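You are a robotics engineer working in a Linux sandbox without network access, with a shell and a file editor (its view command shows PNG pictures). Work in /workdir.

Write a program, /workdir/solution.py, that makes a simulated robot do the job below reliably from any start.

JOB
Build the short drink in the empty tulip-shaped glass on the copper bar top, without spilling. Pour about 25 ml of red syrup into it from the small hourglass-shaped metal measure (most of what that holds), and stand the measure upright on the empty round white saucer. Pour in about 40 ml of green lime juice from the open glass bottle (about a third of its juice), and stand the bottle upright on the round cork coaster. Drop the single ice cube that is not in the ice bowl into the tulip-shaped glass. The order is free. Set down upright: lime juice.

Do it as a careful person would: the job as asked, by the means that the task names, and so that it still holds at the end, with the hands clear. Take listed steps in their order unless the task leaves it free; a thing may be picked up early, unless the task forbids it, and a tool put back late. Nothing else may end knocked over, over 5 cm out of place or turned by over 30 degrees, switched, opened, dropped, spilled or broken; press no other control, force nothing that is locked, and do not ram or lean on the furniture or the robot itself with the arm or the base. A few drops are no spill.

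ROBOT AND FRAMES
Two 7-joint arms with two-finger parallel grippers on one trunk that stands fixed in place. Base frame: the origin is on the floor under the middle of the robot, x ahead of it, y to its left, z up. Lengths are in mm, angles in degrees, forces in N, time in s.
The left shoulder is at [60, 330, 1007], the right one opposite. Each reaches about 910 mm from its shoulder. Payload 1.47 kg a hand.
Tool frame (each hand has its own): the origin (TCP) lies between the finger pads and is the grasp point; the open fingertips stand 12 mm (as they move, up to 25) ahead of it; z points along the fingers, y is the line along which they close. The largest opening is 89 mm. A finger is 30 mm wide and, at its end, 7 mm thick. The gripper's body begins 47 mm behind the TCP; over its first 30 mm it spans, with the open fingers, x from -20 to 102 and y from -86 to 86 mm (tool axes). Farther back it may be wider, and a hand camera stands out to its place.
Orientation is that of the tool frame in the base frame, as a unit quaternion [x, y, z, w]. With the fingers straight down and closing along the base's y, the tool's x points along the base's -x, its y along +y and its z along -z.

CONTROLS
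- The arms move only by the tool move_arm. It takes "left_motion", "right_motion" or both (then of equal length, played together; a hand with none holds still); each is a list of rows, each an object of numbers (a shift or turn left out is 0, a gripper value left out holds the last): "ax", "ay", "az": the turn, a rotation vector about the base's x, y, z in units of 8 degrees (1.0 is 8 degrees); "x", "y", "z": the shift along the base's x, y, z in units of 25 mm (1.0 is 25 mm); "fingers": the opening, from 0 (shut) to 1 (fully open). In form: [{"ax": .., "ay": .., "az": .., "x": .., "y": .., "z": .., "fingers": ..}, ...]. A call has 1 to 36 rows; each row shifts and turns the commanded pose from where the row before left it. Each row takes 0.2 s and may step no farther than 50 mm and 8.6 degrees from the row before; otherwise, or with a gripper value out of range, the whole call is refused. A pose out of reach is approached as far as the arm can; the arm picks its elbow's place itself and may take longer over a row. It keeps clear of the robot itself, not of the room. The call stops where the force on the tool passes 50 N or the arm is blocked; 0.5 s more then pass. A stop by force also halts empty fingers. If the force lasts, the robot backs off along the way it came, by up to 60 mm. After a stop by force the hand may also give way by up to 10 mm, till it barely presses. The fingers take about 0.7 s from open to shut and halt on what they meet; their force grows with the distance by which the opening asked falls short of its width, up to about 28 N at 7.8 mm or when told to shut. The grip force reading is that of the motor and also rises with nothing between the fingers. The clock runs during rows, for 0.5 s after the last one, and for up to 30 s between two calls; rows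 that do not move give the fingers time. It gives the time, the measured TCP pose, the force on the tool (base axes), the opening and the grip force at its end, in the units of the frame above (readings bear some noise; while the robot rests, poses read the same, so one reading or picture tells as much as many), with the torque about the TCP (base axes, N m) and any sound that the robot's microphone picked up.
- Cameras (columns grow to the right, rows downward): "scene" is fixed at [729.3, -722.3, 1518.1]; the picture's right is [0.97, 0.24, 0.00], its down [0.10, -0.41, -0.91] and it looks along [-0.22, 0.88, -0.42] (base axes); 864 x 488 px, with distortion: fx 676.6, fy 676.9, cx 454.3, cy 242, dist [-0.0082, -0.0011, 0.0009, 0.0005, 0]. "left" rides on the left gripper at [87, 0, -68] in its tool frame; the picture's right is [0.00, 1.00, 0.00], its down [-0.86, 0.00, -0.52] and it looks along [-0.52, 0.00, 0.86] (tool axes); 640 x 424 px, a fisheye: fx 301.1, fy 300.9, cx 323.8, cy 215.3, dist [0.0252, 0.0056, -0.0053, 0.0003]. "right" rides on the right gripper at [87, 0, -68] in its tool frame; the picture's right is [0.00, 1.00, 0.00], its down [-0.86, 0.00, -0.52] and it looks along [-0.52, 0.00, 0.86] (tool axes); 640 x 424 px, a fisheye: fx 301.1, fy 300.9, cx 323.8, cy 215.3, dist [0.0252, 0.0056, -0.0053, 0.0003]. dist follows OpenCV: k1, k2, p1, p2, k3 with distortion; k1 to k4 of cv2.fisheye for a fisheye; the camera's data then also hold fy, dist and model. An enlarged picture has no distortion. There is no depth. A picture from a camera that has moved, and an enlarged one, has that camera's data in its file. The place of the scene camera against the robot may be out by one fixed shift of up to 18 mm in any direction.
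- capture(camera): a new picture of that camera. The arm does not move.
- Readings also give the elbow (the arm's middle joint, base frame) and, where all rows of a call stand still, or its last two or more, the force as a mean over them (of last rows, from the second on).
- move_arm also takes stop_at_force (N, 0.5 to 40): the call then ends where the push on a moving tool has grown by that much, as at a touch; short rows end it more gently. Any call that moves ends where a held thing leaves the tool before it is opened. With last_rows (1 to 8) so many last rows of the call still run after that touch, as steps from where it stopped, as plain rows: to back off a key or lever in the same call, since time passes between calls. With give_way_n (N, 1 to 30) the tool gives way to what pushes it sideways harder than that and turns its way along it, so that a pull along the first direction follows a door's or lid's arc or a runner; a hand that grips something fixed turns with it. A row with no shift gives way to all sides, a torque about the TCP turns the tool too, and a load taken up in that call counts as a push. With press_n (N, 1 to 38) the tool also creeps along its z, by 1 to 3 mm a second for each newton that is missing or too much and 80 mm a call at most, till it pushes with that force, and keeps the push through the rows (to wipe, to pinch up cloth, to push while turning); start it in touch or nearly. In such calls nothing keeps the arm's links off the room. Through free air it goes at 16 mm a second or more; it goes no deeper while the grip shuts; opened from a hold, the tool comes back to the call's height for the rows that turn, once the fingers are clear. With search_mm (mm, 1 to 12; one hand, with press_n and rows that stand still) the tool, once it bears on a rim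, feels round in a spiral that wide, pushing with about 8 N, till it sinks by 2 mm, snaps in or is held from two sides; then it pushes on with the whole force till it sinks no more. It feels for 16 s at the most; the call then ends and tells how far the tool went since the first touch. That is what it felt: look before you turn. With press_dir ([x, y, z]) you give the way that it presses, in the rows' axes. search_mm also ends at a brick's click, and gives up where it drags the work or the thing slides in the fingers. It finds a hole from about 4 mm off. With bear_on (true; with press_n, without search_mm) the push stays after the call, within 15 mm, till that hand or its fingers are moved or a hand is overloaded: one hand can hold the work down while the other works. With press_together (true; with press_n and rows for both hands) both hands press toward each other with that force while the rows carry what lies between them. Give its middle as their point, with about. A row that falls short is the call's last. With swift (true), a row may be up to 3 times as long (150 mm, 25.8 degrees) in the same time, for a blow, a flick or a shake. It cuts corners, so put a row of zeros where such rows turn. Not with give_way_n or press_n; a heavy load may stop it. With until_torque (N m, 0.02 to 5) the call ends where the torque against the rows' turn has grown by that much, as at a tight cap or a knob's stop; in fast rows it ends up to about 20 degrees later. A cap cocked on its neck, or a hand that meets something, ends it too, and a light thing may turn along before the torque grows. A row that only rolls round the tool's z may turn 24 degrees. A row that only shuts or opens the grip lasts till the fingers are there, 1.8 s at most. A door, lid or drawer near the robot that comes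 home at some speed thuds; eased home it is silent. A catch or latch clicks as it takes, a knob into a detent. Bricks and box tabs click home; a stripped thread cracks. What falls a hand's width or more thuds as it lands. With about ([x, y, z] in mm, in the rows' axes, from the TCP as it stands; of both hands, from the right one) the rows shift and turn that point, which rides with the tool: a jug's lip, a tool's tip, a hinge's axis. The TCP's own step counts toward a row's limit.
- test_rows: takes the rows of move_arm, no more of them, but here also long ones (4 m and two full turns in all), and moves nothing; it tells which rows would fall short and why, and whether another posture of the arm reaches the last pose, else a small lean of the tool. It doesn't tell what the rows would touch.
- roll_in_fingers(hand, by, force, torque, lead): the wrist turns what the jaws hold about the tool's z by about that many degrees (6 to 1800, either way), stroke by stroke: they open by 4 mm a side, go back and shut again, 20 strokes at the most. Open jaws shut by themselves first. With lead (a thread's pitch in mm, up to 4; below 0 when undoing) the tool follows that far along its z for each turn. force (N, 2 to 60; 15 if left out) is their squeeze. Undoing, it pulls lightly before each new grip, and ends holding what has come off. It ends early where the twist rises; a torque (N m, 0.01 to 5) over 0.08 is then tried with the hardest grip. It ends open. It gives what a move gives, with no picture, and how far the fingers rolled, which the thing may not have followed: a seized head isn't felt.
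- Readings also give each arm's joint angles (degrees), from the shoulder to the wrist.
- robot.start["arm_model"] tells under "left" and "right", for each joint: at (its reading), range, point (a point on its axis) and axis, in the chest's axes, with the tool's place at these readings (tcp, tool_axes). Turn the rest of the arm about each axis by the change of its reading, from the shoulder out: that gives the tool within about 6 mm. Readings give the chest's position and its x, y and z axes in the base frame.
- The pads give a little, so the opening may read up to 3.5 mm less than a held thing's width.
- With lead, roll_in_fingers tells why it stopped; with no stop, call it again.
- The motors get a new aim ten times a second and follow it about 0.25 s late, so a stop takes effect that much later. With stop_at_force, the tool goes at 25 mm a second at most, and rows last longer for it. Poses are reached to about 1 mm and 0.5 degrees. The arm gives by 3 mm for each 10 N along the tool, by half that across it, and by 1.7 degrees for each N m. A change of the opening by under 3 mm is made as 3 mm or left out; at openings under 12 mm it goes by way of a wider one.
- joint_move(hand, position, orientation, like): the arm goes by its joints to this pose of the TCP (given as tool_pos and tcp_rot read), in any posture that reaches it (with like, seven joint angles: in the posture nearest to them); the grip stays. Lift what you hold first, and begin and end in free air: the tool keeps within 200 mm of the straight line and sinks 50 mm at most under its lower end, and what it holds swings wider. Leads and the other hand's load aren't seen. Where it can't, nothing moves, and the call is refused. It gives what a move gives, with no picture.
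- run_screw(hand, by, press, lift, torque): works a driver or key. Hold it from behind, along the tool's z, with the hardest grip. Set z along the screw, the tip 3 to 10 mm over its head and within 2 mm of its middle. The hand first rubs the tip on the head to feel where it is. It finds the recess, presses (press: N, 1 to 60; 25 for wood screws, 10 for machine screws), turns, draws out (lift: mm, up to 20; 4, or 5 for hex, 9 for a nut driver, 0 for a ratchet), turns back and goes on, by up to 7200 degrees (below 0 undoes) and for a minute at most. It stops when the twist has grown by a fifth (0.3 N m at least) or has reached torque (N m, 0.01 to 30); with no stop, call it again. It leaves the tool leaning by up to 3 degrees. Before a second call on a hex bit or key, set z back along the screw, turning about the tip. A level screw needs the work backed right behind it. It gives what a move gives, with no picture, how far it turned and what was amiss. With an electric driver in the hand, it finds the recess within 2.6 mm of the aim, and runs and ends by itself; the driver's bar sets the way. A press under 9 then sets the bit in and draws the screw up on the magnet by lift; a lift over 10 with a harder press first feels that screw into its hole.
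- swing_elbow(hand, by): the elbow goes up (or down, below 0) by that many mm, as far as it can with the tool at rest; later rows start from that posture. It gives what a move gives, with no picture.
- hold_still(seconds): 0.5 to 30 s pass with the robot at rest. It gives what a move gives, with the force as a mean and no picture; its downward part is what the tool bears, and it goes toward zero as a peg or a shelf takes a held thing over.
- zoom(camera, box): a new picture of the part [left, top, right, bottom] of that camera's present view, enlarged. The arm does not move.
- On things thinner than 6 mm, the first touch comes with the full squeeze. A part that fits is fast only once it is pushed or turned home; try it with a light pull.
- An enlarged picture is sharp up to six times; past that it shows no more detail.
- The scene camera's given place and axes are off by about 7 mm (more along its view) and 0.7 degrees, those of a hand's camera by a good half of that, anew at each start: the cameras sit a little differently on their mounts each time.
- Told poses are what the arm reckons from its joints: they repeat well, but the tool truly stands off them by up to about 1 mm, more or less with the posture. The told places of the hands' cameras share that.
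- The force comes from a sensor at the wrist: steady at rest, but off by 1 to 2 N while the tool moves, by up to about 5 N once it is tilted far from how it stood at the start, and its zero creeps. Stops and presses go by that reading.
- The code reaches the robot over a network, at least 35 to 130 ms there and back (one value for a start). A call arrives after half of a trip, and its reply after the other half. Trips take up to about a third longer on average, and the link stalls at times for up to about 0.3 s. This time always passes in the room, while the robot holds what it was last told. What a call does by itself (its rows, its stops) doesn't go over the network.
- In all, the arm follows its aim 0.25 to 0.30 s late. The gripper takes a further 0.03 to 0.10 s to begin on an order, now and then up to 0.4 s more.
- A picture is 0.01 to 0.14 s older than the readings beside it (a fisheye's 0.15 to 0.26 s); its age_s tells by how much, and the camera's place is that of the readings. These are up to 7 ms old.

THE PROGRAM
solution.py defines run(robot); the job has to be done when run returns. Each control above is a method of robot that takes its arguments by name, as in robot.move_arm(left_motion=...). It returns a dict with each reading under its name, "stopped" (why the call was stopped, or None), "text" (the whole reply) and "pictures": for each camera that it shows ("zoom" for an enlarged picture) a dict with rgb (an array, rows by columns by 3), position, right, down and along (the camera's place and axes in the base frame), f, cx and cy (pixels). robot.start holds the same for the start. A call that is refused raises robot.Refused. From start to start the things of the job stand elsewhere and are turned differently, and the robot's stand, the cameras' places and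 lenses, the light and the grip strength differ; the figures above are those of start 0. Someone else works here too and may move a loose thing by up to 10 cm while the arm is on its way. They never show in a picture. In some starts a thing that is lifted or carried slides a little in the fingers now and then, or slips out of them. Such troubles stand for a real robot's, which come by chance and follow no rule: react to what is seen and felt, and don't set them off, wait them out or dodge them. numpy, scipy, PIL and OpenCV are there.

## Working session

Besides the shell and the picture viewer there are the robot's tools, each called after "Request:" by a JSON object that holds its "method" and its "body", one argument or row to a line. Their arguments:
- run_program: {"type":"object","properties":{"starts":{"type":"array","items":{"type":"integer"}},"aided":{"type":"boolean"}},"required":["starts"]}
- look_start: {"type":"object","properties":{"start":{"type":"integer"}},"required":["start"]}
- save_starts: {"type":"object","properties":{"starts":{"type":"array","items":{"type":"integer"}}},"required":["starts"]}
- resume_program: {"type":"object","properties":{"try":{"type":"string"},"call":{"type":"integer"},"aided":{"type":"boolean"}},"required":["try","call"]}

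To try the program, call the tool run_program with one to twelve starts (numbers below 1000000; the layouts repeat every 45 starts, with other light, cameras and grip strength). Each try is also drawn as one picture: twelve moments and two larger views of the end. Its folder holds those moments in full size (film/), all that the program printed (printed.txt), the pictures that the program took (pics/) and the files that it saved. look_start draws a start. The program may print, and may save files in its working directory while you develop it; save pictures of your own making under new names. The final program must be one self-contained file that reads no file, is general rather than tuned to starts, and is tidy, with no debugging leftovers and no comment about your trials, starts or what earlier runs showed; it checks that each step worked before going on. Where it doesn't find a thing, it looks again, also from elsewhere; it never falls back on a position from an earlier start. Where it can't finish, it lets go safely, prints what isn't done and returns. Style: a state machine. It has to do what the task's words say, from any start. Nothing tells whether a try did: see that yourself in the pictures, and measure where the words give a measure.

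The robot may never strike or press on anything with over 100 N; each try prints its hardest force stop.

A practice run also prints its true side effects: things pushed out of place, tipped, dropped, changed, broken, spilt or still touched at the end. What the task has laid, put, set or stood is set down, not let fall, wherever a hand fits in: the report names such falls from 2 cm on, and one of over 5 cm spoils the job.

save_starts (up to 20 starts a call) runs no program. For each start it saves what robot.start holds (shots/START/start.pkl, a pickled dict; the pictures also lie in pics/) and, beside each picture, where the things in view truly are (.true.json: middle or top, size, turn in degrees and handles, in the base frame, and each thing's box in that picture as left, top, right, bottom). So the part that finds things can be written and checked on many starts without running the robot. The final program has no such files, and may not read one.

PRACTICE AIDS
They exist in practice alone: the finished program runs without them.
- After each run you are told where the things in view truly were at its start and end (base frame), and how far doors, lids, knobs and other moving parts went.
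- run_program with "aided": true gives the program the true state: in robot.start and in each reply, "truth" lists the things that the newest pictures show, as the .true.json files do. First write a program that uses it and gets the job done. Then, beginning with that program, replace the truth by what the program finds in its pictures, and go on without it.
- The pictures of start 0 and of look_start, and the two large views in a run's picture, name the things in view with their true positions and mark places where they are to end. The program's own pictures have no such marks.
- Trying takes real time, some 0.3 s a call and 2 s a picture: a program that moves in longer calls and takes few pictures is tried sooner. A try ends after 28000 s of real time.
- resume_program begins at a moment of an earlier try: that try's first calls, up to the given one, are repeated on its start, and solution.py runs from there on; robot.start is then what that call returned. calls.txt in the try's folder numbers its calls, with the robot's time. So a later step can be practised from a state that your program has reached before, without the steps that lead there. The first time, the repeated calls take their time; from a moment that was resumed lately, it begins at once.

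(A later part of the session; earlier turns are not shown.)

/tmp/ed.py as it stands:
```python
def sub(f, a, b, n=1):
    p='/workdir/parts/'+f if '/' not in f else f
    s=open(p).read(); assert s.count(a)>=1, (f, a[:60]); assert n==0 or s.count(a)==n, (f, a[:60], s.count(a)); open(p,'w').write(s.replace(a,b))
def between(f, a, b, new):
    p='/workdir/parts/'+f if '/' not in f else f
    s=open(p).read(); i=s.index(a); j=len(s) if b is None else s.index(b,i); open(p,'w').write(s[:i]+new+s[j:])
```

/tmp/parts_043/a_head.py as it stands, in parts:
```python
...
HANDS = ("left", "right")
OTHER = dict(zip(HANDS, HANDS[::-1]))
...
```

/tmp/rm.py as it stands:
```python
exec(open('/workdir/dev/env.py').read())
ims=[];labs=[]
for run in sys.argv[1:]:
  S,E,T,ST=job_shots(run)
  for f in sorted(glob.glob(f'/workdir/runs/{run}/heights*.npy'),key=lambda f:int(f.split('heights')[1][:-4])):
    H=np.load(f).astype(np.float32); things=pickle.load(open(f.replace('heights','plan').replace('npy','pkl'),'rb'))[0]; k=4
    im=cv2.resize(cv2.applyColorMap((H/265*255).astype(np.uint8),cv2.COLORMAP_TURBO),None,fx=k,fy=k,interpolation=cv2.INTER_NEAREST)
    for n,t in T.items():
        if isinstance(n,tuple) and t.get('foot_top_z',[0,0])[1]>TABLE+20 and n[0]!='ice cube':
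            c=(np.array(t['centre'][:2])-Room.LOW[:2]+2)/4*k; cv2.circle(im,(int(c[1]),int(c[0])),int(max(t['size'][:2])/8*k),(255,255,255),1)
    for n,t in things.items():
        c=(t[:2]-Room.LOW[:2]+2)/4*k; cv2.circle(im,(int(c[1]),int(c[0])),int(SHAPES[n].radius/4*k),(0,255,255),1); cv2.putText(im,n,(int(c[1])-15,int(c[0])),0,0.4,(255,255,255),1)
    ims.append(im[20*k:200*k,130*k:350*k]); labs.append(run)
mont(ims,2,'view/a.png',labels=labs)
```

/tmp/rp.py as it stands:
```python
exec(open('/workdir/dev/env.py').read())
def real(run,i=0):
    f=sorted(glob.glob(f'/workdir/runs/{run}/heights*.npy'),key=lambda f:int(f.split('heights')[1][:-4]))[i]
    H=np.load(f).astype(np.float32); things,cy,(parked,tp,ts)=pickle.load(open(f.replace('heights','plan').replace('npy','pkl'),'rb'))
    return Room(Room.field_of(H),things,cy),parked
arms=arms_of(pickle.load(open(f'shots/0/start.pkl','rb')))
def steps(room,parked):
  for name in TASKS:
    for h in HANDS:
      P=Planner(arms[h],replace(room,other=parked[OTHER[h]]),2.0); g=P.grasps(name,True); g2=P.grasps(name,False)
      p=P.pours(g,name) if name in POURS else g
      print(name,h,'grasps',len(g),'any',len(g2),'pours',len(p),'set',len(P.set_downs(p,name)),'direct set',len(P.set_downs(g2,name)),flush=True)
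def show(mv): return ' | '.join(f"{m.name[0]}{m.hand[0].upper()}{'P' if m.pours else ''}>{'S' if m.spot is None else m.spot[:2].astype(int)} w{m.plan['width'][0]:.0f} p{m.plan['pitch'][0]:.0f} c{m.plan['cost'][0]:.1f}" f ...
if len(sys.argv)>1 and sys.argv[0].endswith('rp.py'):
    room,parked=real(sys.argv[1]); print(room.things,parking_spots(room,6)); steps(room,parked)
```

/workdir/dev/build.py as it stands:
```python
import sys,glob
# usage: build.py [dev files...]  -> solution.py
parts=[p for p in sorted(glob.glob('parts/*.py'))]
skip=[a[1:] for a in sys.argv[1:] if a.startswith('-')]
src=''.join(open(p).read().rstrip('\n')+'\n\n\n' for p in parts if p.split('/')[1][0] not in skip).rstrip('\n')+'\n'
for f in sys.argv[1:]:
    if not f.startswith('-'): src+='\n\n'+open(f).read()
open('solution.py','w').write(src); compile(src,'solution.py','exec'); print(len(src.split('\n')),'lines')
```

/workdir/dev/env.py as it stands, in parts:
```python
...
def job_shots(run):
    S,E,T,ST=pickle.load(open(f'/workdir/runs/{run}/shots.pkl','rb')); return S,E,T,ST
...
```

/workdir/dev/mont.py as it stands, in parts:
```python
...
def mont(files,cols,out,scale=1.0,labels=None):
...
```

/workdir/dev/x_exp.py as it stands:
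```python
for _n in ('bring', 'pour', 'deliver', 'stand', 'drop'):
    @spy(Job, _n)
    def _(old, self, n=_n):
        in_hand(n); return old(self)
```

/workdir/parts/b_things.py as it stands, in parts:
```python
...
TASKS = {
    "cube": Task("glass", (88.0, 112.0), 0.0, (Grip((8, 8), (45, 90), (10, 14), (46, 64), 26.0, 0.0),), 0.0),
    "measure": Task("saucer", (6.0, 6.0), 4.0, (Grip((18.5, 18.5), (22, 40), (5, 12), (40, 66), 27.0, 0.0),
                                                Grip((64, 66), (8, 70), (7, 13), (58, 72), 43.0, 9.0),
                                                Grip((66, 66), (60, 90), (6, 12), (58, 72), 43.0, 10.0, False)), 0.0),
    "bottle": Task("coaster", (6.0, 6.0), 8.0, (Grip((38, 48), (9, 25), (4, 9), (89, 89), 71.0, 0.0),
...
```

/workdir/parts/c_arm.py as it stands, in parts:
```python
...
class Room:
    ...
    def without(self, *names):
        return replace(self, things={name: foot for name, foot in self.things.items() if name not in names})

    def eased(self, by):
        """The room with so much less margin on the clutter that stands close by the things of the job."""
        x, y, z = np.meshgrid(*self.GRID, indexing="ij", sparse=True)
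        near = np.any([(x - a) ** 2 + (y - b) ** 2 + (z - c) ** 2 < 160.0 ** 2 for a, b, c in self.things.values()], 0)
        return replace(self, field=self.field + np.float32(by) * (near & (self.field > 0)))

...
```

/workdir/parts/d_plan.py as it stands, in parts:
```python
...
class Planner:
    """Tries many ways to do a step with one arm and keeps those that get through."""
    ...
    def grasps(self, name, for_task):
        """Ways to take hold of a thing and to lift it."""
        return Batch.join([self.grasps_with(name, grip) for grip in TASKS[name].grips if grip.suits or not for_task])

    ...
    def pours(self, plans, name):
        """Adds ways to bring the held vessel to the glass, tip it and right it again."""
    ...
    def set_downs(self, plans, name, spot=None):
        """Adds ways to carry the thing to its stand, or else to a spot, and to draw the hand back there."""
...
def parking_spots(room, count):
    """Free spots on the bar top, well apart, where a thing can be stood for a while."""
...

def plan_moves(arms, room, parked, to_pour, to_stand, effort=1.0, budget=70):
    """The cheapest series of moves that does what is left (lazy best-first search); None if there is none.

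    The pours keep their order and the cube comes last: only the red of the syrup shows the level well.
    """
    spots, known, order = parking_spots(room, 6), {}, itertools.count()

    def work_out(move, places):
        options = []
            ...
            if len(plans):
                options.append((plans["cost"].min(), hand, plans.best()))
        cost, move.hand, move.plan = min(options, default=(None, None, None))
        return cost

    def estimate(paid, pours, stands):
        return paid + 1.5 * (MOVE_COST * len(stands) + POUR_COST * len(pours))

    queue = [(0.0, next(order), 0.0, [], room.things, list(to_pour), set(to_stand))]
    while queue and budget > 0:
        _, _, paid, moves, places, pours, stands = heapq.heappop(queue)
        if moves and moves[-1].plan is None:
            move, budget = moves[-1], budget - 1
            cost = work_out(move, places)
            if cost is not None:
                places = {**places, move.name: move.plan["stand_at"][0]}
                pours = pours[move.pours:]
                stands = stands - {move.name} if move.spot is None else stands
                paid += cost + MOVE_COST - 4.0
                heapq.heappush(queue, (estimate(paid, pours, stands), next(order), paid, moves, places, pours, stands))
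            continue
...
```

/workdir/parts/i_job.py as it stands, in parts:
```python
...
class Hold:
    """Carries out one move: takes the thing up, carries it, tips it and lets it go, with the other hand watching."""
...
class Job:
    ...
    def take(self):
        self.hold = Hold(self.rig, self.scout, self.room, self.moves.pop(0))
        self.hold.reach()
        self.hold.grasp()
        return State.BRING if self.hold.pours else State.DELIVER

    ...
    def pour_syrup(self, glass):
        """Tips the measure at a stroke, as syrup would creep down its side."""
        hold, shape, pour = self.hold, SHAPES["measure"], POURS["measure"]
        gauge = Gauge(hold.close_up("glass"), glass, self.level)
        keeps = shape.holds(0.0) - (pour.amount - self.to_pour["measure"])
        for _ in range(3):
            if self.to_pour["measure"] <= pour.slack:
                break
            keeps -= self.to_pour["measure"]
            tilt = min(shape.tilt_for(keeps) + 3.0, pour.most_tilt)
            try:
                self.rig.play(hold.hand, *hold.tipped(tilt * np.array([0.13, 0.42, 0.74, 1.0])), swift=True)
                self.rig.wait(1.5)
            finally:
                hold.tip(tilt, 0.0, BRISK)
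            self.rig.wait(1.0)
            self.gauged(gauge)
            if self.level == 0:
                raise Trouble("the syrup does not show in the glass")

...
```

Request:
{"method": "run_program", "body": {
  "starts": [32,28,30,31,33,34],
  "aided": true
}}

```text
start 32: the program ran to its end; ended at 238 s after 184 calls; force stops 0; side effects: none; picture: runs/045_start32/film.png
truly, at the start (base frame, mm): spirit measure middle [661.0, 313.0, 984.0], turned -64.0 degrees; tulip glass middle [774.0, -52.0, 995.0], turned -37.0 degrees; saucer middle [947.0, 213.0, 950.0], turned 145.0 degrees; lime juice bottle middle [614.0, 119.0, 1025.0], turned 139.0 degrees; coaster middle [736.0, 84.0, 943.0], turned -77.0 degrees; ice cube middle [536.0, 224.0, 952.0], turned -15.0 degrees; mint sprig middle [588.0, 340.0, 1106.0], turned 64.0 degrees
truly, at the end (base frame, mm): spirit measure middle [661.0, 313.0, 984.0], turned -64.0 degrees; tulip glass middle [774.0, -52.0, 995.0], turned -37.0 degrees; saucer middle [947.0, 213.0, 950.0], turned 145.0 degrees; lime juice bottle middle [614.0, 119.0, 1025.0], turned 139.0 degrees; coaster middle [736.0, 84.0, 943.0], turned -77.0 degrees; ice cube middle [536.0, 224.0, 952.0], turned -15.0 degrees; bottle cap middle [556.0, 466.0, 1106.0], turned 100.0 degrees; tea carafe middle [610.0, -710.0, 1065.0], turned 90.0 degrees; steel straw middle [585.0, -830.0, 1043.0], turned 108.0 degrees; nozzle cap middle [639.0, 436.0, 1113.0], turned 90.0 degrees; steel straw middle [590.0, -837.0, 1043.0], turned -38.0 degrees; shaker top middle [600.0, -585.0, 1004.0], turned 90.0 degrees; steel straw middle [565.0, -860.0, 1044.0], turned -144.0 degrees; glass bottle middle [556.0, 466.0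, 1025.0], turned 100.0 degrees; straw pot middle [575.0, -845.0, 1002.0], turned 90.0 degrees; mint sprig middle [588.0, 340.0, 1106.0], turned 64.0 degrees
Setback in state PLAN: no way was found to do the job.
Setback in state PLAN: no way was found to do the job.
Not done: pouring from the measure, pouring from the bottle, getting the cube to the glass, getting the measure to the saucer, getting the bottle to the coaster.

start 28: the program ran to its end; ended at 556 s after 339 calls; force stops 0; side effects: none; picture: runs/045_start28/film.png
truly, at the start (base frame, mm): spirit measure middle [703.0, 310.0, 984.0], turned -152.0 degrees; tulip glass middle [431.0, -18.0, 995.0], turned 27.0 degrees; saucer middle [875.0, 149.0, 950.0], turned -180.0 degrees; lime juice bottle middle [566.0, 317.0, 1025.0], turned 74.0 degrees; coaster middle [583.0, 45.0, 943.0], turned 177.0 degrees; ice cube middle [501.0, -108.0, 952.0], turned -147.0 degrees; mint sprig middle [438.0, 390.0, 1106.0], turned 64.0 degrees; nozzle cap middle [525.0, -288.0, 1113.0], turned 90.0 degrees; long mocktail middle [438.0, 390.0, 1018.0], turned 90.0 degrees; bottle cap middle [406.0, 516.0, 1106.0], turned 100.0 degrees; juice cup middle [472.0, -182.0, 975.0], turned 90.0 degrees; nozzle cap middle [489.0, 486.0, 1113.0], turned 90.0 degrees; hibiscus syrup bottle middle [525.0, -288.0, 1021.0], turned 90.0 degrees; cocktail strainer middle [418.0, -271.0, 947.0], turned 90.0 degrees; glass bottle middle [406.0, 516.0, 1025.0], turned 100.0 degrees; tea syrup bottle middle [489.0, 486.0, 1021.0], turned 90.0 degrees
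truly, at the end (base frame, mm): spirit measure middle [874.0, 150.0, 990.0], turned 148.0 degrees; tulip glass middle [431.0, -18.0, 995.0], turned 27.0 degrees; saucer middle [875.0, 149.0, 950.0], turned -180.0 degrees; lime juice bottle middle [583.0, 46.0, 1030.0], turned 0.0 degrees; coaster middle [583.0, 45.0, 943.0], turned 177.0 degrees; ice cube middle [432.0, -18.0, 971.0], turned 173.0 degrees; bottle cap middle [406.0, 516.0, 1106.0], turned 100.0 degrees; nozzle cap middle [489.0, 486.0, 1113.0], turned 90.0 degrees; tea carafe middle [460.0, -660.0, 1065.0], turned 90.0 degrees; tin lid middle [627.0, 485.0, 1085.0], turned 59.0 degrees; steel straw middle [415.0, -810.0, 1044.0], turned -144.0 degrees; mint sprig middle [438.0, 390.0, 1106.0], turned 64.0 degrees; shaker top middle [450.0, -535.0, 1004.0], turned 90.0 degrees; highball glass middle [630.0, -635.0, 1018.0], turned 90.0 degrees; tea syrup bottle middle [489.0, 486.0, 1021.0], turned 90.0 degrees; glass bottle middle [406.0, 516.0, 1025.0], turned 100.0 degrees
Setback in state TAKE: no free way in to the cube.

start 30: the program ran to its end; ended at 404 s after 234 calls; force stops 0; side effects: none; picture: runs/045_start30/film.png
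truly, at the start (base frame, mm): spirit measure middle [426.0, 130.0, 984.0], turned -171.0 degrees; tulip glass middle [526.0, 117.0, 995.0], turned -86.0 degrees; saucer middle [720.0, 226.0, 950.0], turned -99.0 degrees; lime juice bottle middle [469.0, 219.0, 1025.0], turned -14.0 degrees; coaster middle [867.0, -33.0, 943.0], turned -70.0 degrees; ice cube middle [415.0, -105.0, 952.0], turned -44.0 degrees; nozzle cap middle [525.0, -288.0, 1113.0], turned 90.0 degrees; mint sprig middle [438.0, 390.0, 1106.0], turned 64.0 degrees; juice cup middle [472.0, -182.0, 975.0], turned 90.0 degrees; hibiscus syrup bottle middle [525.0, -288.0, 1021.0], turned 90.0 degrees; cocktail strainer middle [418.0, -271.0, 947.0], turned 90.0 degrees; tin lid middle [666.0, -156.0, 1085.0], turned 118.0 degrees; long mocktail middle [438.0, 390.0, 1018.0], turned 90.0 degrees; bottle cap middle [406.0, 516.0, 1106.0], turned 100.0 degrees; nozzle cap middle [489.0, 486.0, 1113.0], turned 90.0 degrees
truly, at the end (base frame, mm): spirit measure middle [721.0, 225.0, 990.0], turned -168.0 degrees; tulip glass middle [526.0, 117.0, 995.0], turned -86.0 degrees; saucer middle [720.0, 226.0, 950.0], turned -99.0 degrees; lime juice bottle middle [867.0, -34.0, 1030.0], turned -50.0 degrees; coaster middle [866.0, -33.0, 943.0], turned -70.0 degrees; ice cube middle [530.0, 117.0, 972.0], turned -25.0 degrees; bottle cap middle [406.0, 516.0, 1106.0], turned 100.0 degrees; nozzle cap middle [489.0, 486.0, 1113.0], turned 90.0 degrees; tea carafe middle [460.0, -660.0, 1065.0], turned 90.0 degrees; tin lid middle [627.0, 485.0, 1085.0], turned 59.0 degrees; steel straw middle [435.0, -780.0, 1043.0], turned 108.0 degrees; steel straw middle [440.0, -788.0, 1043.0], turned -38.0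 degrees; steel straw middle [414.0, -810.0, 1044.0], turned -144.0 degrees; mint sprig middle [438.0, 390.0, 1106.0], turned 64.0 degrees; shaker top middle [450.0, -535.0, 1004.0], turned 90.0 degrees; highball glass middle [630.0, -635.0, 1018.0], turned 90.0 degrees

start 31: the program ran to its end; ended at 434 s after 236 calls; force stops 0; side effects: none; picture: runs/045_start31/film.png
truly, at the start (base frame, mm): spirit measure middle [629.0, -224.0, 984.0], turned 23.0 degrees; tulip glass middle [554.0, -391.0, 995.0], turned 120.0 degrees; saucer middle [806.0, -113.0, 950.0], turned 144.0 degrees; lime juice bottle middle [565.0, -73.0, 1025.0], turned 159.0 degrees; coaster middle [860.0, -366.0, 943.0], turned 127.0 degrees; ice cube middle [582.0, -150.0, 952.0], turned -73.0 degrees; nozzle cap middle [489.0, 86.0, 1113.0], turned 90.0 degrees; mint sprig middle [438.0, -10.0, 1106.0], turned 64.0 degrees; bottle cap middle [406.0, 116.0, 1106.0], turned 100.0 degrees; tin lid middle [627.0, 85.0, 1085.0], turned 59.0 degrees; tea syrup bottle middle [489.0, 86.0, 1021.0], turned 90.0 degrees; glass bottle middle [406.0, 116.0, 1025.0], turned 100.0 degrees; long mocktail middle [438.0, -10.0, 1018.0], turned 90.0 degrees; tea tin middle [627.0, 85.0, 1015.0], turned 59.0 degrees; lime middle [495.0, 241.0, 968.0], turned 93.0 degrees; ginger slice middle [583.0, 215.0, 947.0], turned 33.0 degrees
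truly, at the end (base frame, mm): spirit measure middle [808.0, -113.0, 990.0], turned 9.0 degrees; tulip glass middle [554.0, -391.0, 995.0], turned 120.0 degrees; saucer middle [806.0, -113.0, 950.0], turned 144.0 degrees; lime juice bottle middle [862.0, -366.0, 1030.0], turned 74.0 degrees; coaster middle [860.0, -366.0, 943.0], turned 127.0 degrees; nozzle cap middle [525.0, -688.0, 1113.0], turned 90.0 degrees; tin lid middle [666.0, -556.0, 1085.0], turned 118.0 degrees; hibiscus syrup bottle middle [525.0, -688.0, 1021.0], turned 90.0 degrees; shaker tin middle [515.0, -820.0, 1027.0], turned 90.0 degrees; juice cup middle [472.0, -582.0, 975.0], turned 90.0 degrees; tea tin middle [666.0, -556.0, 1015.0], turned 118.0 degrees; cardamom jar middle [665.0, -775.0, 1000.0], turned 90.0 degrees; cocktail strainer middle [418.0, -671.0, 947.0], turned 90.0 degrees

start 33: the program ran to its end; ended at 436 s after 246 calls; force stops 0; side effects: none; picture: runs/045_start33/film.png
truly, at the start (base frame, mm): spirit measure middle [687.0, 257.0, 984.0], turned 101.0 degrees; tulip glass middle [385.0, -42.0, 995.0], turned -4.0 degrees; saucer middle [832.0, 344.0, 950.0], turned 74.0 degrees; lime juice bottle middle [603.0, 130.0, 1025.0], turned 91.0 degrees; coaster middle [643.0, 16.0, 943.0], turned 80.0 degrees; ice cube middle [484.0, 141.0, 952.0], turned -93.0 degrees; nozzle cap middle [525.0, -288.0, 1113.0], turned 90.0 degrees; juice cup middle [472.0, -182.0, 975.0], turned 90.0 degrees; mint sprig middle [438.0, 390.0, 1106.0], turned 64.0 degrees; tin lid middle [666.0, -156.0, 1085.0], turned 118.0 degrees; hibiscus syrup bottle middle [525.0, -288.0, 1021.0], turned 90.0 degrees; tea tin middle [666.0, -156.0, 1015.0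], turned 118.0 degrees; cocktail strainer middle [418.0, -271.0, 947.0], turned 90.0 degrees; bottle cap middle [406.0, 516.0, 1106.0], turned 100.0 degrees; long mocktail middle [438.0, 390.0, 1018.0], turned 90.0 degrees; nozzle cap middle [489.0, 486.0, 1113.0], turned 90.0 degrees
truly, at the end (base frame, mm): spirit measure middle [830.0, 343.0, 990.0], turned 123.0 degrees; tulip glass middle [385.0, -42.0, 995.0], turned -4.0 degrees; saucer middle [832.0, 344.0, 950.0], turned 74.0 degrees; lime juice bottle middle [643.0, 17.0, 1030.0], turned 86.0 degrees; coaster middle [643.0, 16.0, 943.0], turned 80.0 degrees; ice cube middle [381.0, -41.0, 972.0], turned -98.0 degrees; bottle cap middle [406.0, 516.0, 1106.0], turned 100.0 degrees; nozzle cap middle [489.0, 486.0, 1113.0], turned 90.0 degrees; tea carafe middle [460.0, -660.0, 1065.0], turned 90.0 degrees; tin lid middle [627.0, 485.0, 1085.0], turned 59.0 degrees; steel straw middle [435.0, -780.0, 1043.0], turned 108.0 degrees; steel straw middle [440.0, -788.0, 1043.0], turned -38.0 degrees; steel straw middle [414.0, -810.0, 1044.0], turned -144.0 degrees; mint sprig middle [438.0, 390.0, 1106.0], turned 64.0 degrees; shaker top middle [450.0, -535.0, 1004.0], turned 90.0 degrees; highball glass middle [630.0, -635.0, 1018.0], turned 90.0 degrees

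start 34: the program ran to its end; ended at 407 s after 231 calls; force stops 0; side effects: none; picture: runs/045_start34/film.png
truly, at the start (base frame, mm): spirit measure middle [548.0, 80.0, 984.0], turned 125.0 degrees; tulip glass middle [550.0, -255.0, 995.0], turned 100.0 degrees; saucer middle [864.0, 78.0, 950.0], turned -146.0 degrees; lime juice bottle middle [678.0, 56.0, 1025.0], turned -161.0 degrees; coaster middle [808.0, -156.0, 943.0], turned 105.0 degrees; ice cube middle [580.0, -91.0, 952.0], turned -163.0 degrees; mint sprig middle [538.0, 190.0, 1106.0], turned 64.0 degrees; bottle cap middle [506.0, 316.0, 1106.0], turned 100.0 degrees; long mocktail middle [538.0, 190.0, 1018.0], turned 90.0 degrees; nozzle cap middle [589.0, 286.0, 1113.0], turned 90.0 degrees; glass bottle middle [506.0, 316.0, 1025.0], turned 100.0 degrees; juice cup middle [572.0, -382.0, 975.0], turned 90.0 degrees; tea syrup bottle middle [589.0, 286.0, 1021.0], turned 90.0 degrees; nozzle cap middle [625.0, -488.0, 1113.0], turned 90.0 degrees
truly, at the end (base frame, mm): spirit measure middle [865.0, 78.0, 990.0], turned 81.0 degrees; tulip glass middle [550.0, -255.0, 995.0], turned 100.0 degrees; saucer middle [864.0, 78.0, 950.0], turned -146.0 degrees; lime juice bottle middle [808.0, -156.0, 1030.0], turned 174.0 degrees; coaster middle [808.0, -156.0, 943.0], turned 105.0 degrees; nozzle cap middle [625.0, -488.0, 1113.0], turned 90.0 degrees; shaker top middle [550.0, -735.0, 1004.0], turned 90.0 degrees; shaker tin middle [615.0, -620.0, 1027.0], turned 90.0 degrees; tea carafe middle [560.0, -860.0, 1065.0], turned 90.0 degrees; hibiscus syrup bottle middle [625.0, -488.0, 1021.0], turned 90.0 degrees; bottle cap middle [506.0, 316.0, 1106.0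], turned 100.0 degrees; cocktail strainer middle [518.0, -471.0, 947.0], turned 90.0 degrees
```

```bash
cd /workdir && export OMP_NUM_THREADS=1 OPENBLAS_NUM_THREADS=1 && for s in 32 28 30 31 33 34; do echo == $s; grep -E "plan|level|TROUBLE|sunk|top ch|MOVED|drift|END|step|cube share" runs/045_start$s/log.txt | cut -c1-170; done; python3 /tmp/rm.py 045_start32
```

```text
== 32
 454 #94 t108.1    plan 
 697 #94 t108.1    plan 
1050 #94 t108.1    plan 
1050 #94 t108.1   TROUBLE no way was found to do the job
1365 #184 t237.8    plan 
1642 #184 t237.8    plan 
2025 #184 t237.8    plan 
2025 #184 t237.8   TROUBLE no way was found to do the job
2025 #184 t237.8 END {'measure': 25.0, 'bottle': 40.0} {'bottle', 'measure', 'cube'}
== 28
 457 #95 t97.6    plan 
 484 #95 t97.6    plan mLP>S w27 p39 c4.7 | bLP>S w71 p14 c6.5 | cR>S w26 p79 c8.8
 606 #118 t176.6    level 0.0 -> 19.7, rise 23.7 ml, due 1.3
 762 #159 t272.6    step right to [-141.8   33.2  100.6   83.6   36.9  121.9  -94.1] got [ -86.3    4.2   13.2   79.1   59.   144.  -114.8] off 157
 766 #162 t274.2    sunk 0.4 true 0.7
 802 #168 t287.1    level 20.4 -> 20.4, rise 0.0 ml, due 40.0
 840 #172 t294.8    level 20.4 -> 21.4, rise 3.1 ml, due 36.9
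 883 #176 t302.4    level 21.4 -> 27.1, rise 18.0 ml, due 18.9
 923 #180 t310.1    level 27.1 -> 31.7, rise 13.9 ml, due 5.1
 961 #184 t318.0    level 31.7 -> 33.9, rise 6.4 ml, due -1.4
1066 #215 t374.3   TROUBLE no free way in to the cube
1258 #309 t475.2    plan 
1262 #309 t475.2    plan cL>S w26 p78 c8.6
1338 #333 t544.6    top changed 0.71, pale before 0.36 after 0.48
1371 #339 t555.5 END {} set()
== 30
 344 #95 t99.4    plan mLP>S w27 p34 c5.0 | bRP>S w71 p15 c6.8 | cL>S w26 p47 c3.7
 435 #118 t172.3    level 0.0 -> 20.0, rise 24.6 ml, due 0.4
 548 #159 t262.2    sunk 0.2 true 0.4
 581 #165 t275.1    level 21.3 -> 21.3, rise 0.0 ml, due 40.0
 624 #169 t282.8    level 21.3 -> 23.0, rise 5.4 ml, due 34.6
 671 #173 t290.5    level 23.0 -> 28.7, rise 17.7 ml, due 16.8
 718 #177 t298.4    level 28.7 -> 31.9, rise 9.6 ml, due 7.3
 757 #181 t306.4    level 31.9 -> 34.3, rise 7.0 ml, due 0.3
 890 #229 t394.3    top changed 0.99, pale before 0.62 after 0.50
 901 #234 t403.9 END {} set()
== 31
 362 #93 t107.9    plan mRP>S w27 p36 c5.1 | bRP>S w71 p19 c6.9 | cR>S w26 p47 c3.3
 476 #117 t188.2    level 0.0 -> 21.4, rise 29.0 ml, due -4.0
 592 #157 t275.1    sunk 0.7 true 0.9
 629 #163 t288.5    level 21.5 -> 21.5, rise 0.0 ml, due 40.0
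 676 #167 t296.2    level 21.5 -> 24.6, rise 9.9 ml, due 30.1
 727 #171 t304.4    level 24.6 -> 28.4, rise 11.8 ml, due 18.4
 777 #175 t312.7    level 28.4 -> 33.1, rise 14.0 ml, due 4.4
 820 #179 t320.9    level 33.1 -> 34.5, rise 4.1 ml, due 0.3
 983 #230 t421.9    top changed 0.60, pale before 0.01 after 0.47
 994 #236 t434.0 END {} set()
== 33
 373 #96 t100.1    plan mLP>S w27 p29 c8.6 | bLP>S w71 p18 c6.2 | cL>S w26 p47 c3.7
 504 #123 t190.6    level 0.0 -> 21.6, rise 29.6 ml, due -4.6
 666 #171 t294.7    sunk 0.7 true 0.0
 710 #177 t307.6    level 21.2 -> 21.2, rise 0.0 ml, due 40.0
 755 #181 t315.1    level 21.2 -> 23.1, rise 6.1 ml, due 33.9
 799 #185 t322.9    level 23.1 -> 28.3, rise 16.2 ml, due 17.7
 845 #189 t330.8    level 28.3 -> 31.7, rise 10.2 ml, due 7.5
 888 #193 t339.0    level 31.7 -> 33.9, rise 6.4 ml, due 1.1
1029 #240 t425.0    top changed 0.63, pale before 0.06 after 0.56
1040 #246 t435.7 END {} set()
== 34
 373 #95 t102.6    plan mRP>S w27 p27 c8.4 | bLP>S w71 p15 c5.7 | cR>S w26 p54 c3.5
 490 #121 t187.5    level 0.0 -> 20.7, rise 26.8 ml, due -1.8
 603 #158 t270.3    sunk 1.2 true -0.7
 641 #164 t283.3    level 21.1 -> 21.1, rise 0.0 ml, due 40.0
 667 #168 t291.1    level 21.1 -> 22.1, rise 3.2 ml, due 36.8
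 712 #172 t299.1    level 22.1 -> 29.0, rise 21.5 ml, due 15.3
 753 #176 t306.9    level 29.0 -> 33.1, rise 12.2 ml, due 3.1
 888 #224 t395.4    top changed 0.61, pale before 0.02 after 0.47
 901 #231 t407.0 END {} set()
```

View /workdir/view/a.png

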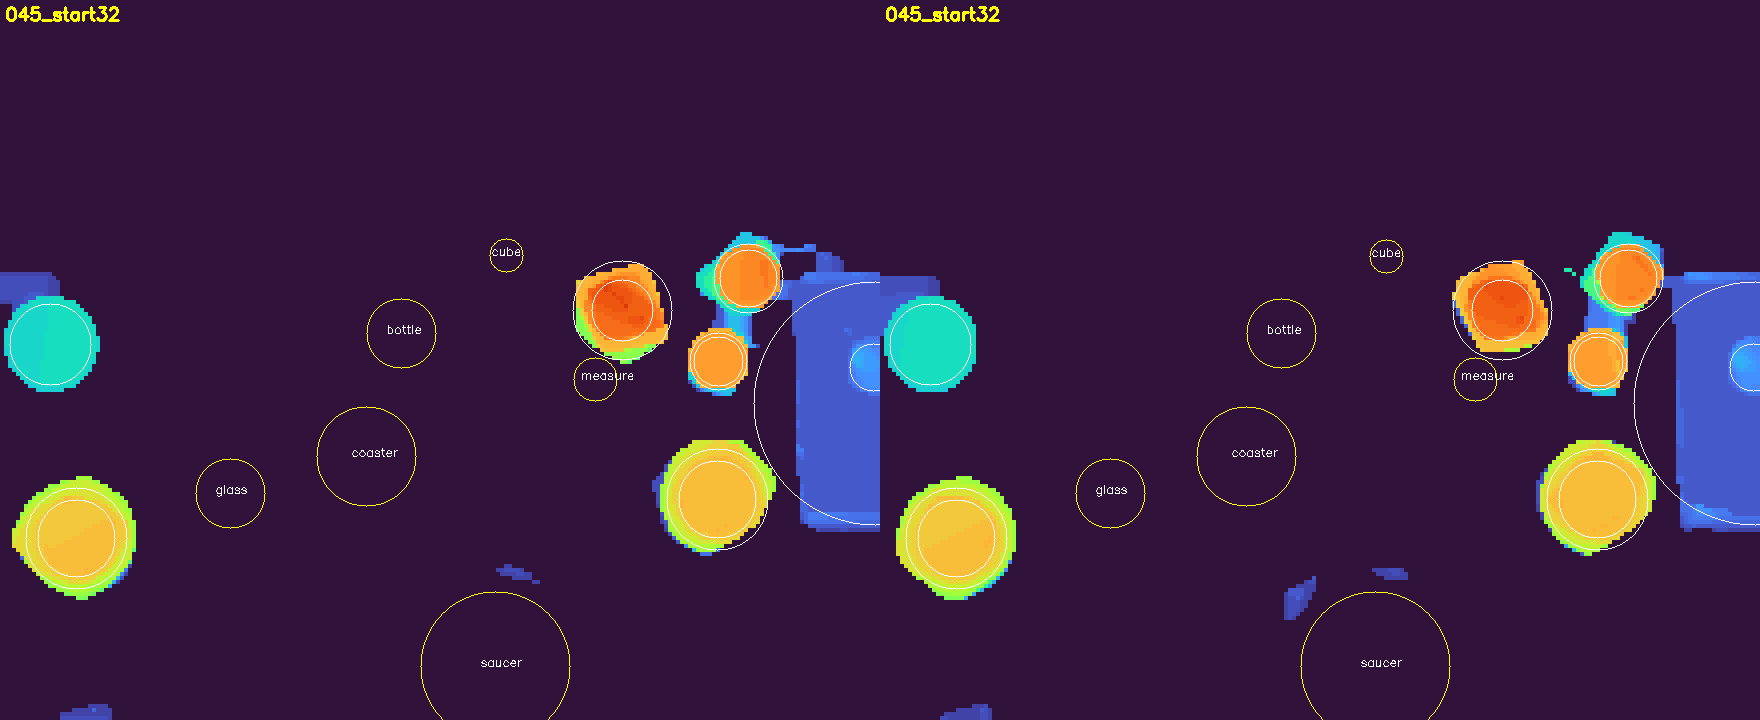

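```bash
cd /workdir && export OMP_NUM_THREADS=1 OPENBLAS_NUM_THREADS=1 && cat > /tmp/rv.py <<'E'
exec(open('/tmp/rp.py').read())
room0,parked=real('045_start32',int(sys.argv[1]))
for k in (8,12):
    room=room0.eased(k); sp=parking_spots(room,6); r=replace(room,things={**room.things,'bottle':sp[0]}); print(k,sp[0])
    for h in HANDS:
        P=Planner(arms[h],replace(r,other=parked[OTHER[h]]),2.0); g=P.grasps('measure',True); p=P.pours(g,'measure')
        print('   ',h,len(g),'pours',len(p),'set',len(P.set_downs(p,'measure')),'spots',[len(P.set_downs(g,'measure',s)) for s in sp[1:4]],flush=True)
    r=replace(r,things={**r.things,'measure':sp[2]}); h='left'
    P=Planner(arms[h],replace(r,other=parked[OTHER[h]]),2.0); g=P.grasps('measure',True); p=P.pours(g,'measure'); print('  from spot',len(g),len(p),len(P.set_downs(p,'measure')),len(P.set_downs(g,'measure')))
E
timeout 570 python3 /tmp/rv.py 0 > /tmp/o1 2>&1 & timeout 570 python3 /tmp/rv.py 1 > /tmp/o2 2>&1; wait; cat /tmp/o1 /tmp/o2
```

```text
8 [563.8 -81.2 940. ]
    left 18 pours 3 set 7 spots [40, 40, 0]
    right 10 pours 19 set 0 spots [3, 40, 0]
  from spot 977 64 21 15
12 [563.8 -81.2 940. ]
    left 18 pours 1 set 0 spots [40, 40, 6]
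    right 0 pours 0 set 0 spots [0, 0, 0]
  from spot 973 82 40 26
8 [564.2 -81.3 940. ]
    left 233 pours 2 set 24 spots [40, 40, 2]
    right 22 pours 23 set 0 spots [3, 40, 0]
  from spot 995 71 33 21
12 [564.2 -81.3 940. ]
    left 378 pours 2 set 0 spots [40, 40, 12]
    right 238 pours 36 set 0 spots [9, 40, 0]
  from spot 999 83 38 11
```

```bash
cd /workdir && export OMP_NUM_THREADS=1 OPENBLAS_NUM_THREADS=1 && cat > /tmp/e6.py <<'E'
exec(open('/tmp/ed.py').read())
sub('d_plan.py','effort=1.0, budget=70):','effort=1.0, budget=120):')
sub('d_plan.py','''    queue = [(0.0, next(order), 0.0, [], room.things, list(to_pour), set(to_stand))]
    while queue and budget > 0:''','''    for name in to_stand:
        alone = room.without(*(other for other in TASKS if other != name))
        if not any(len(Planner(arms[hand], alone, effort).grasps(name, False)) for hand in HANDS):
            return None
    queue = [(0.0, next(order), 0.0, [], room.things, list(to_pour), set(to_stand))]
    while queue and len(known) < budget:''')
sub('d_plan.py','move, budget = moves[-1], budget - 1','move = moves[-1]')
sub('i_job.py','Hold(self.rig, self.scout, self.room, self.moves.pop(0))','Hold(self.rig, self.scout, self.room.eased(3.0), self.moves.pop(0))')
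E
python3 /tmp/e6.py; cat > /tmp/rs.py <<'E'
exec(open('/tmp/rp.py').read())
room,parked=real(sys.argv[1],int(sys.argv[2]))
for effort in (1.,2.,2.5):
    t0=time.time(); mv=plan_moves(arms,room,parked,{'measure':25,'bottle':40},set(TASKS),effort); print(show(mv),'%.0fs'%(time.time()-t0),flush=True)
    if mv: break
    room=room.eased(4.)
E
cat > /tmp/dp.py <<'E'
exec(open('/workdir/dev/env.py').read())
ims=[];labs=[]
for run in sys.argv[1:]:
    S,E,T,ST=job_shots(run)
    for s in [s for s in S if s['state']=='drop'][-2:]:
        ims.append(cv2.resize(s['rgb'][...,::-1],(300,300))); labs.append(run[-2:]+' %d'%s['call'])
mont(ims,6,'view/a.png',labels=labs)
E
python3 /tmp/dp.py 045_start{28,30,31,33,34} 044_start{26,27,29,35}
timeout 560 python3 /tmp/rs.py 045_start32 0 > /tmp/o1 2>&1 & timeout 560 python3 /tmp/rs.py 045_start32 1 > /tmp/o2 2>&1; wait; cat /tmp/o1 /tmp/o2 | cut -c1-220
```

```text
 2s
 4s
bR>[563 -81] w71 p14 c1.1 | cR>[563  98] w26 p51 c0.7 | mLP>S w27 p28 c17.7 | bLP>S w71 p10 c5.1 | cR>S w26 p46 c3.4 439s
 3s
 5s
bR>[564 -81] w71 p9 c1.0 | mLP>S w27 p31 c19.2 | bLP>S w71 p16 c5.2 | cR>S w26 p45 c3.4 115s
```

View /workdir/view/a.png

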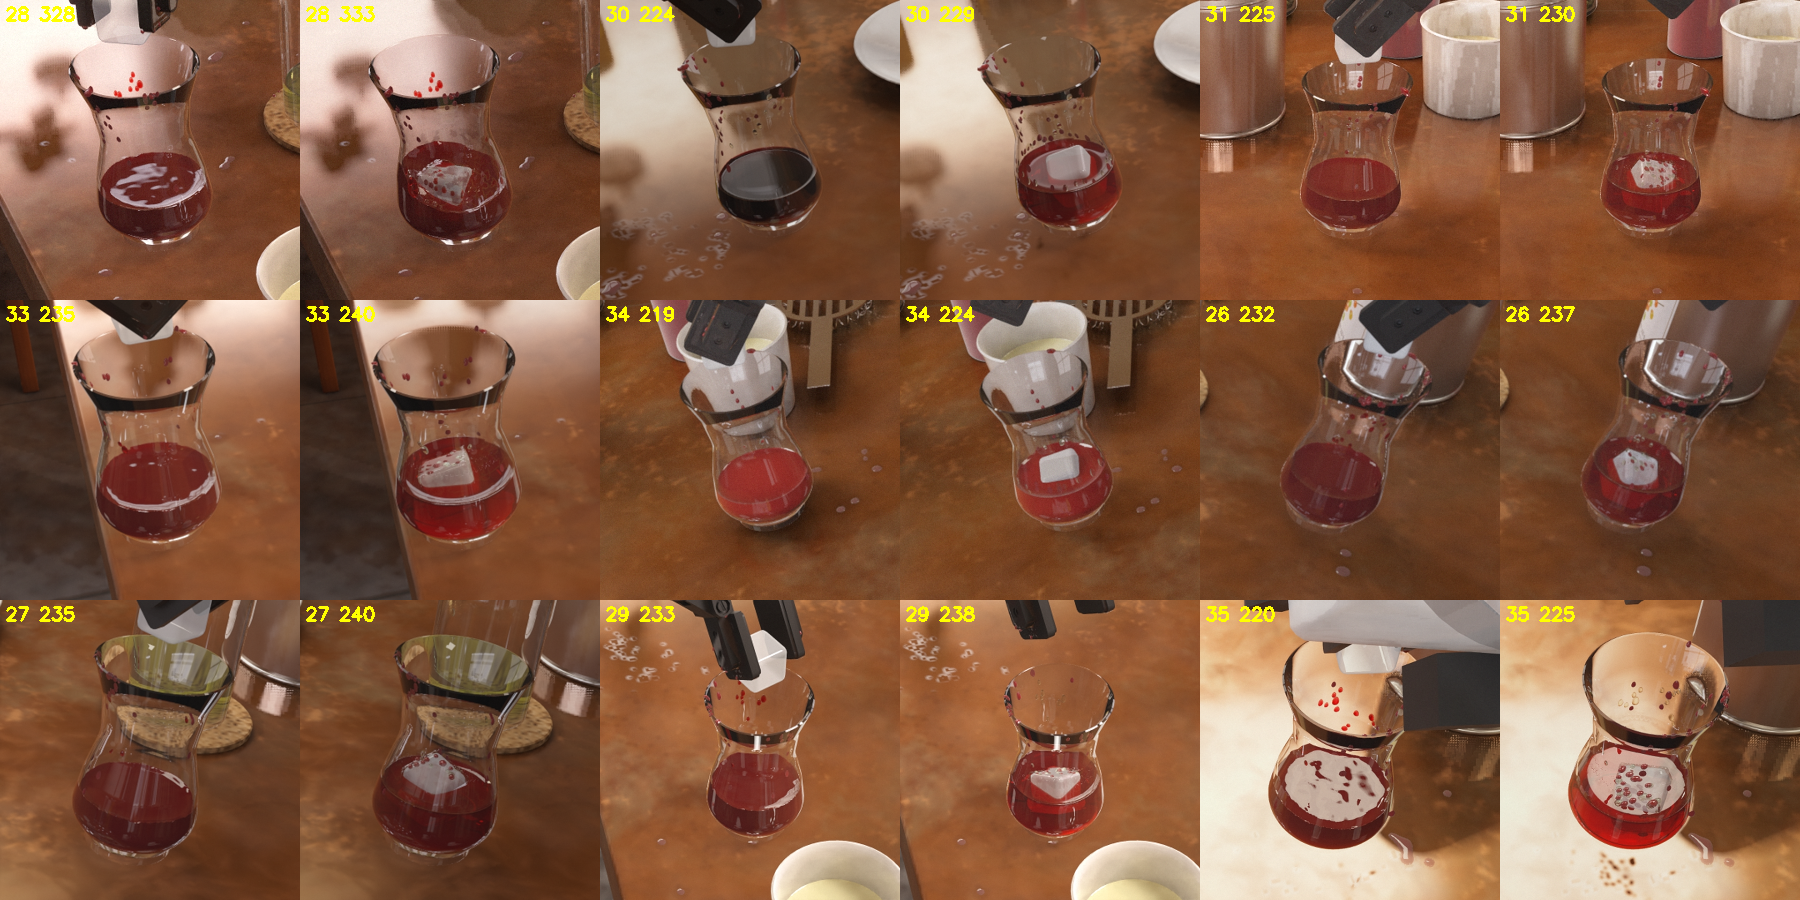

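```bash
cd /workdir && sed -i 's/shape.tilt_for(keeps) + 3.0/shape.tilt_for(keeps) + 2.0/' parts/i_job.py && python3 dev/build.py dev/x_job.py dev/x_exp.py
```

```text
2041 lines
```

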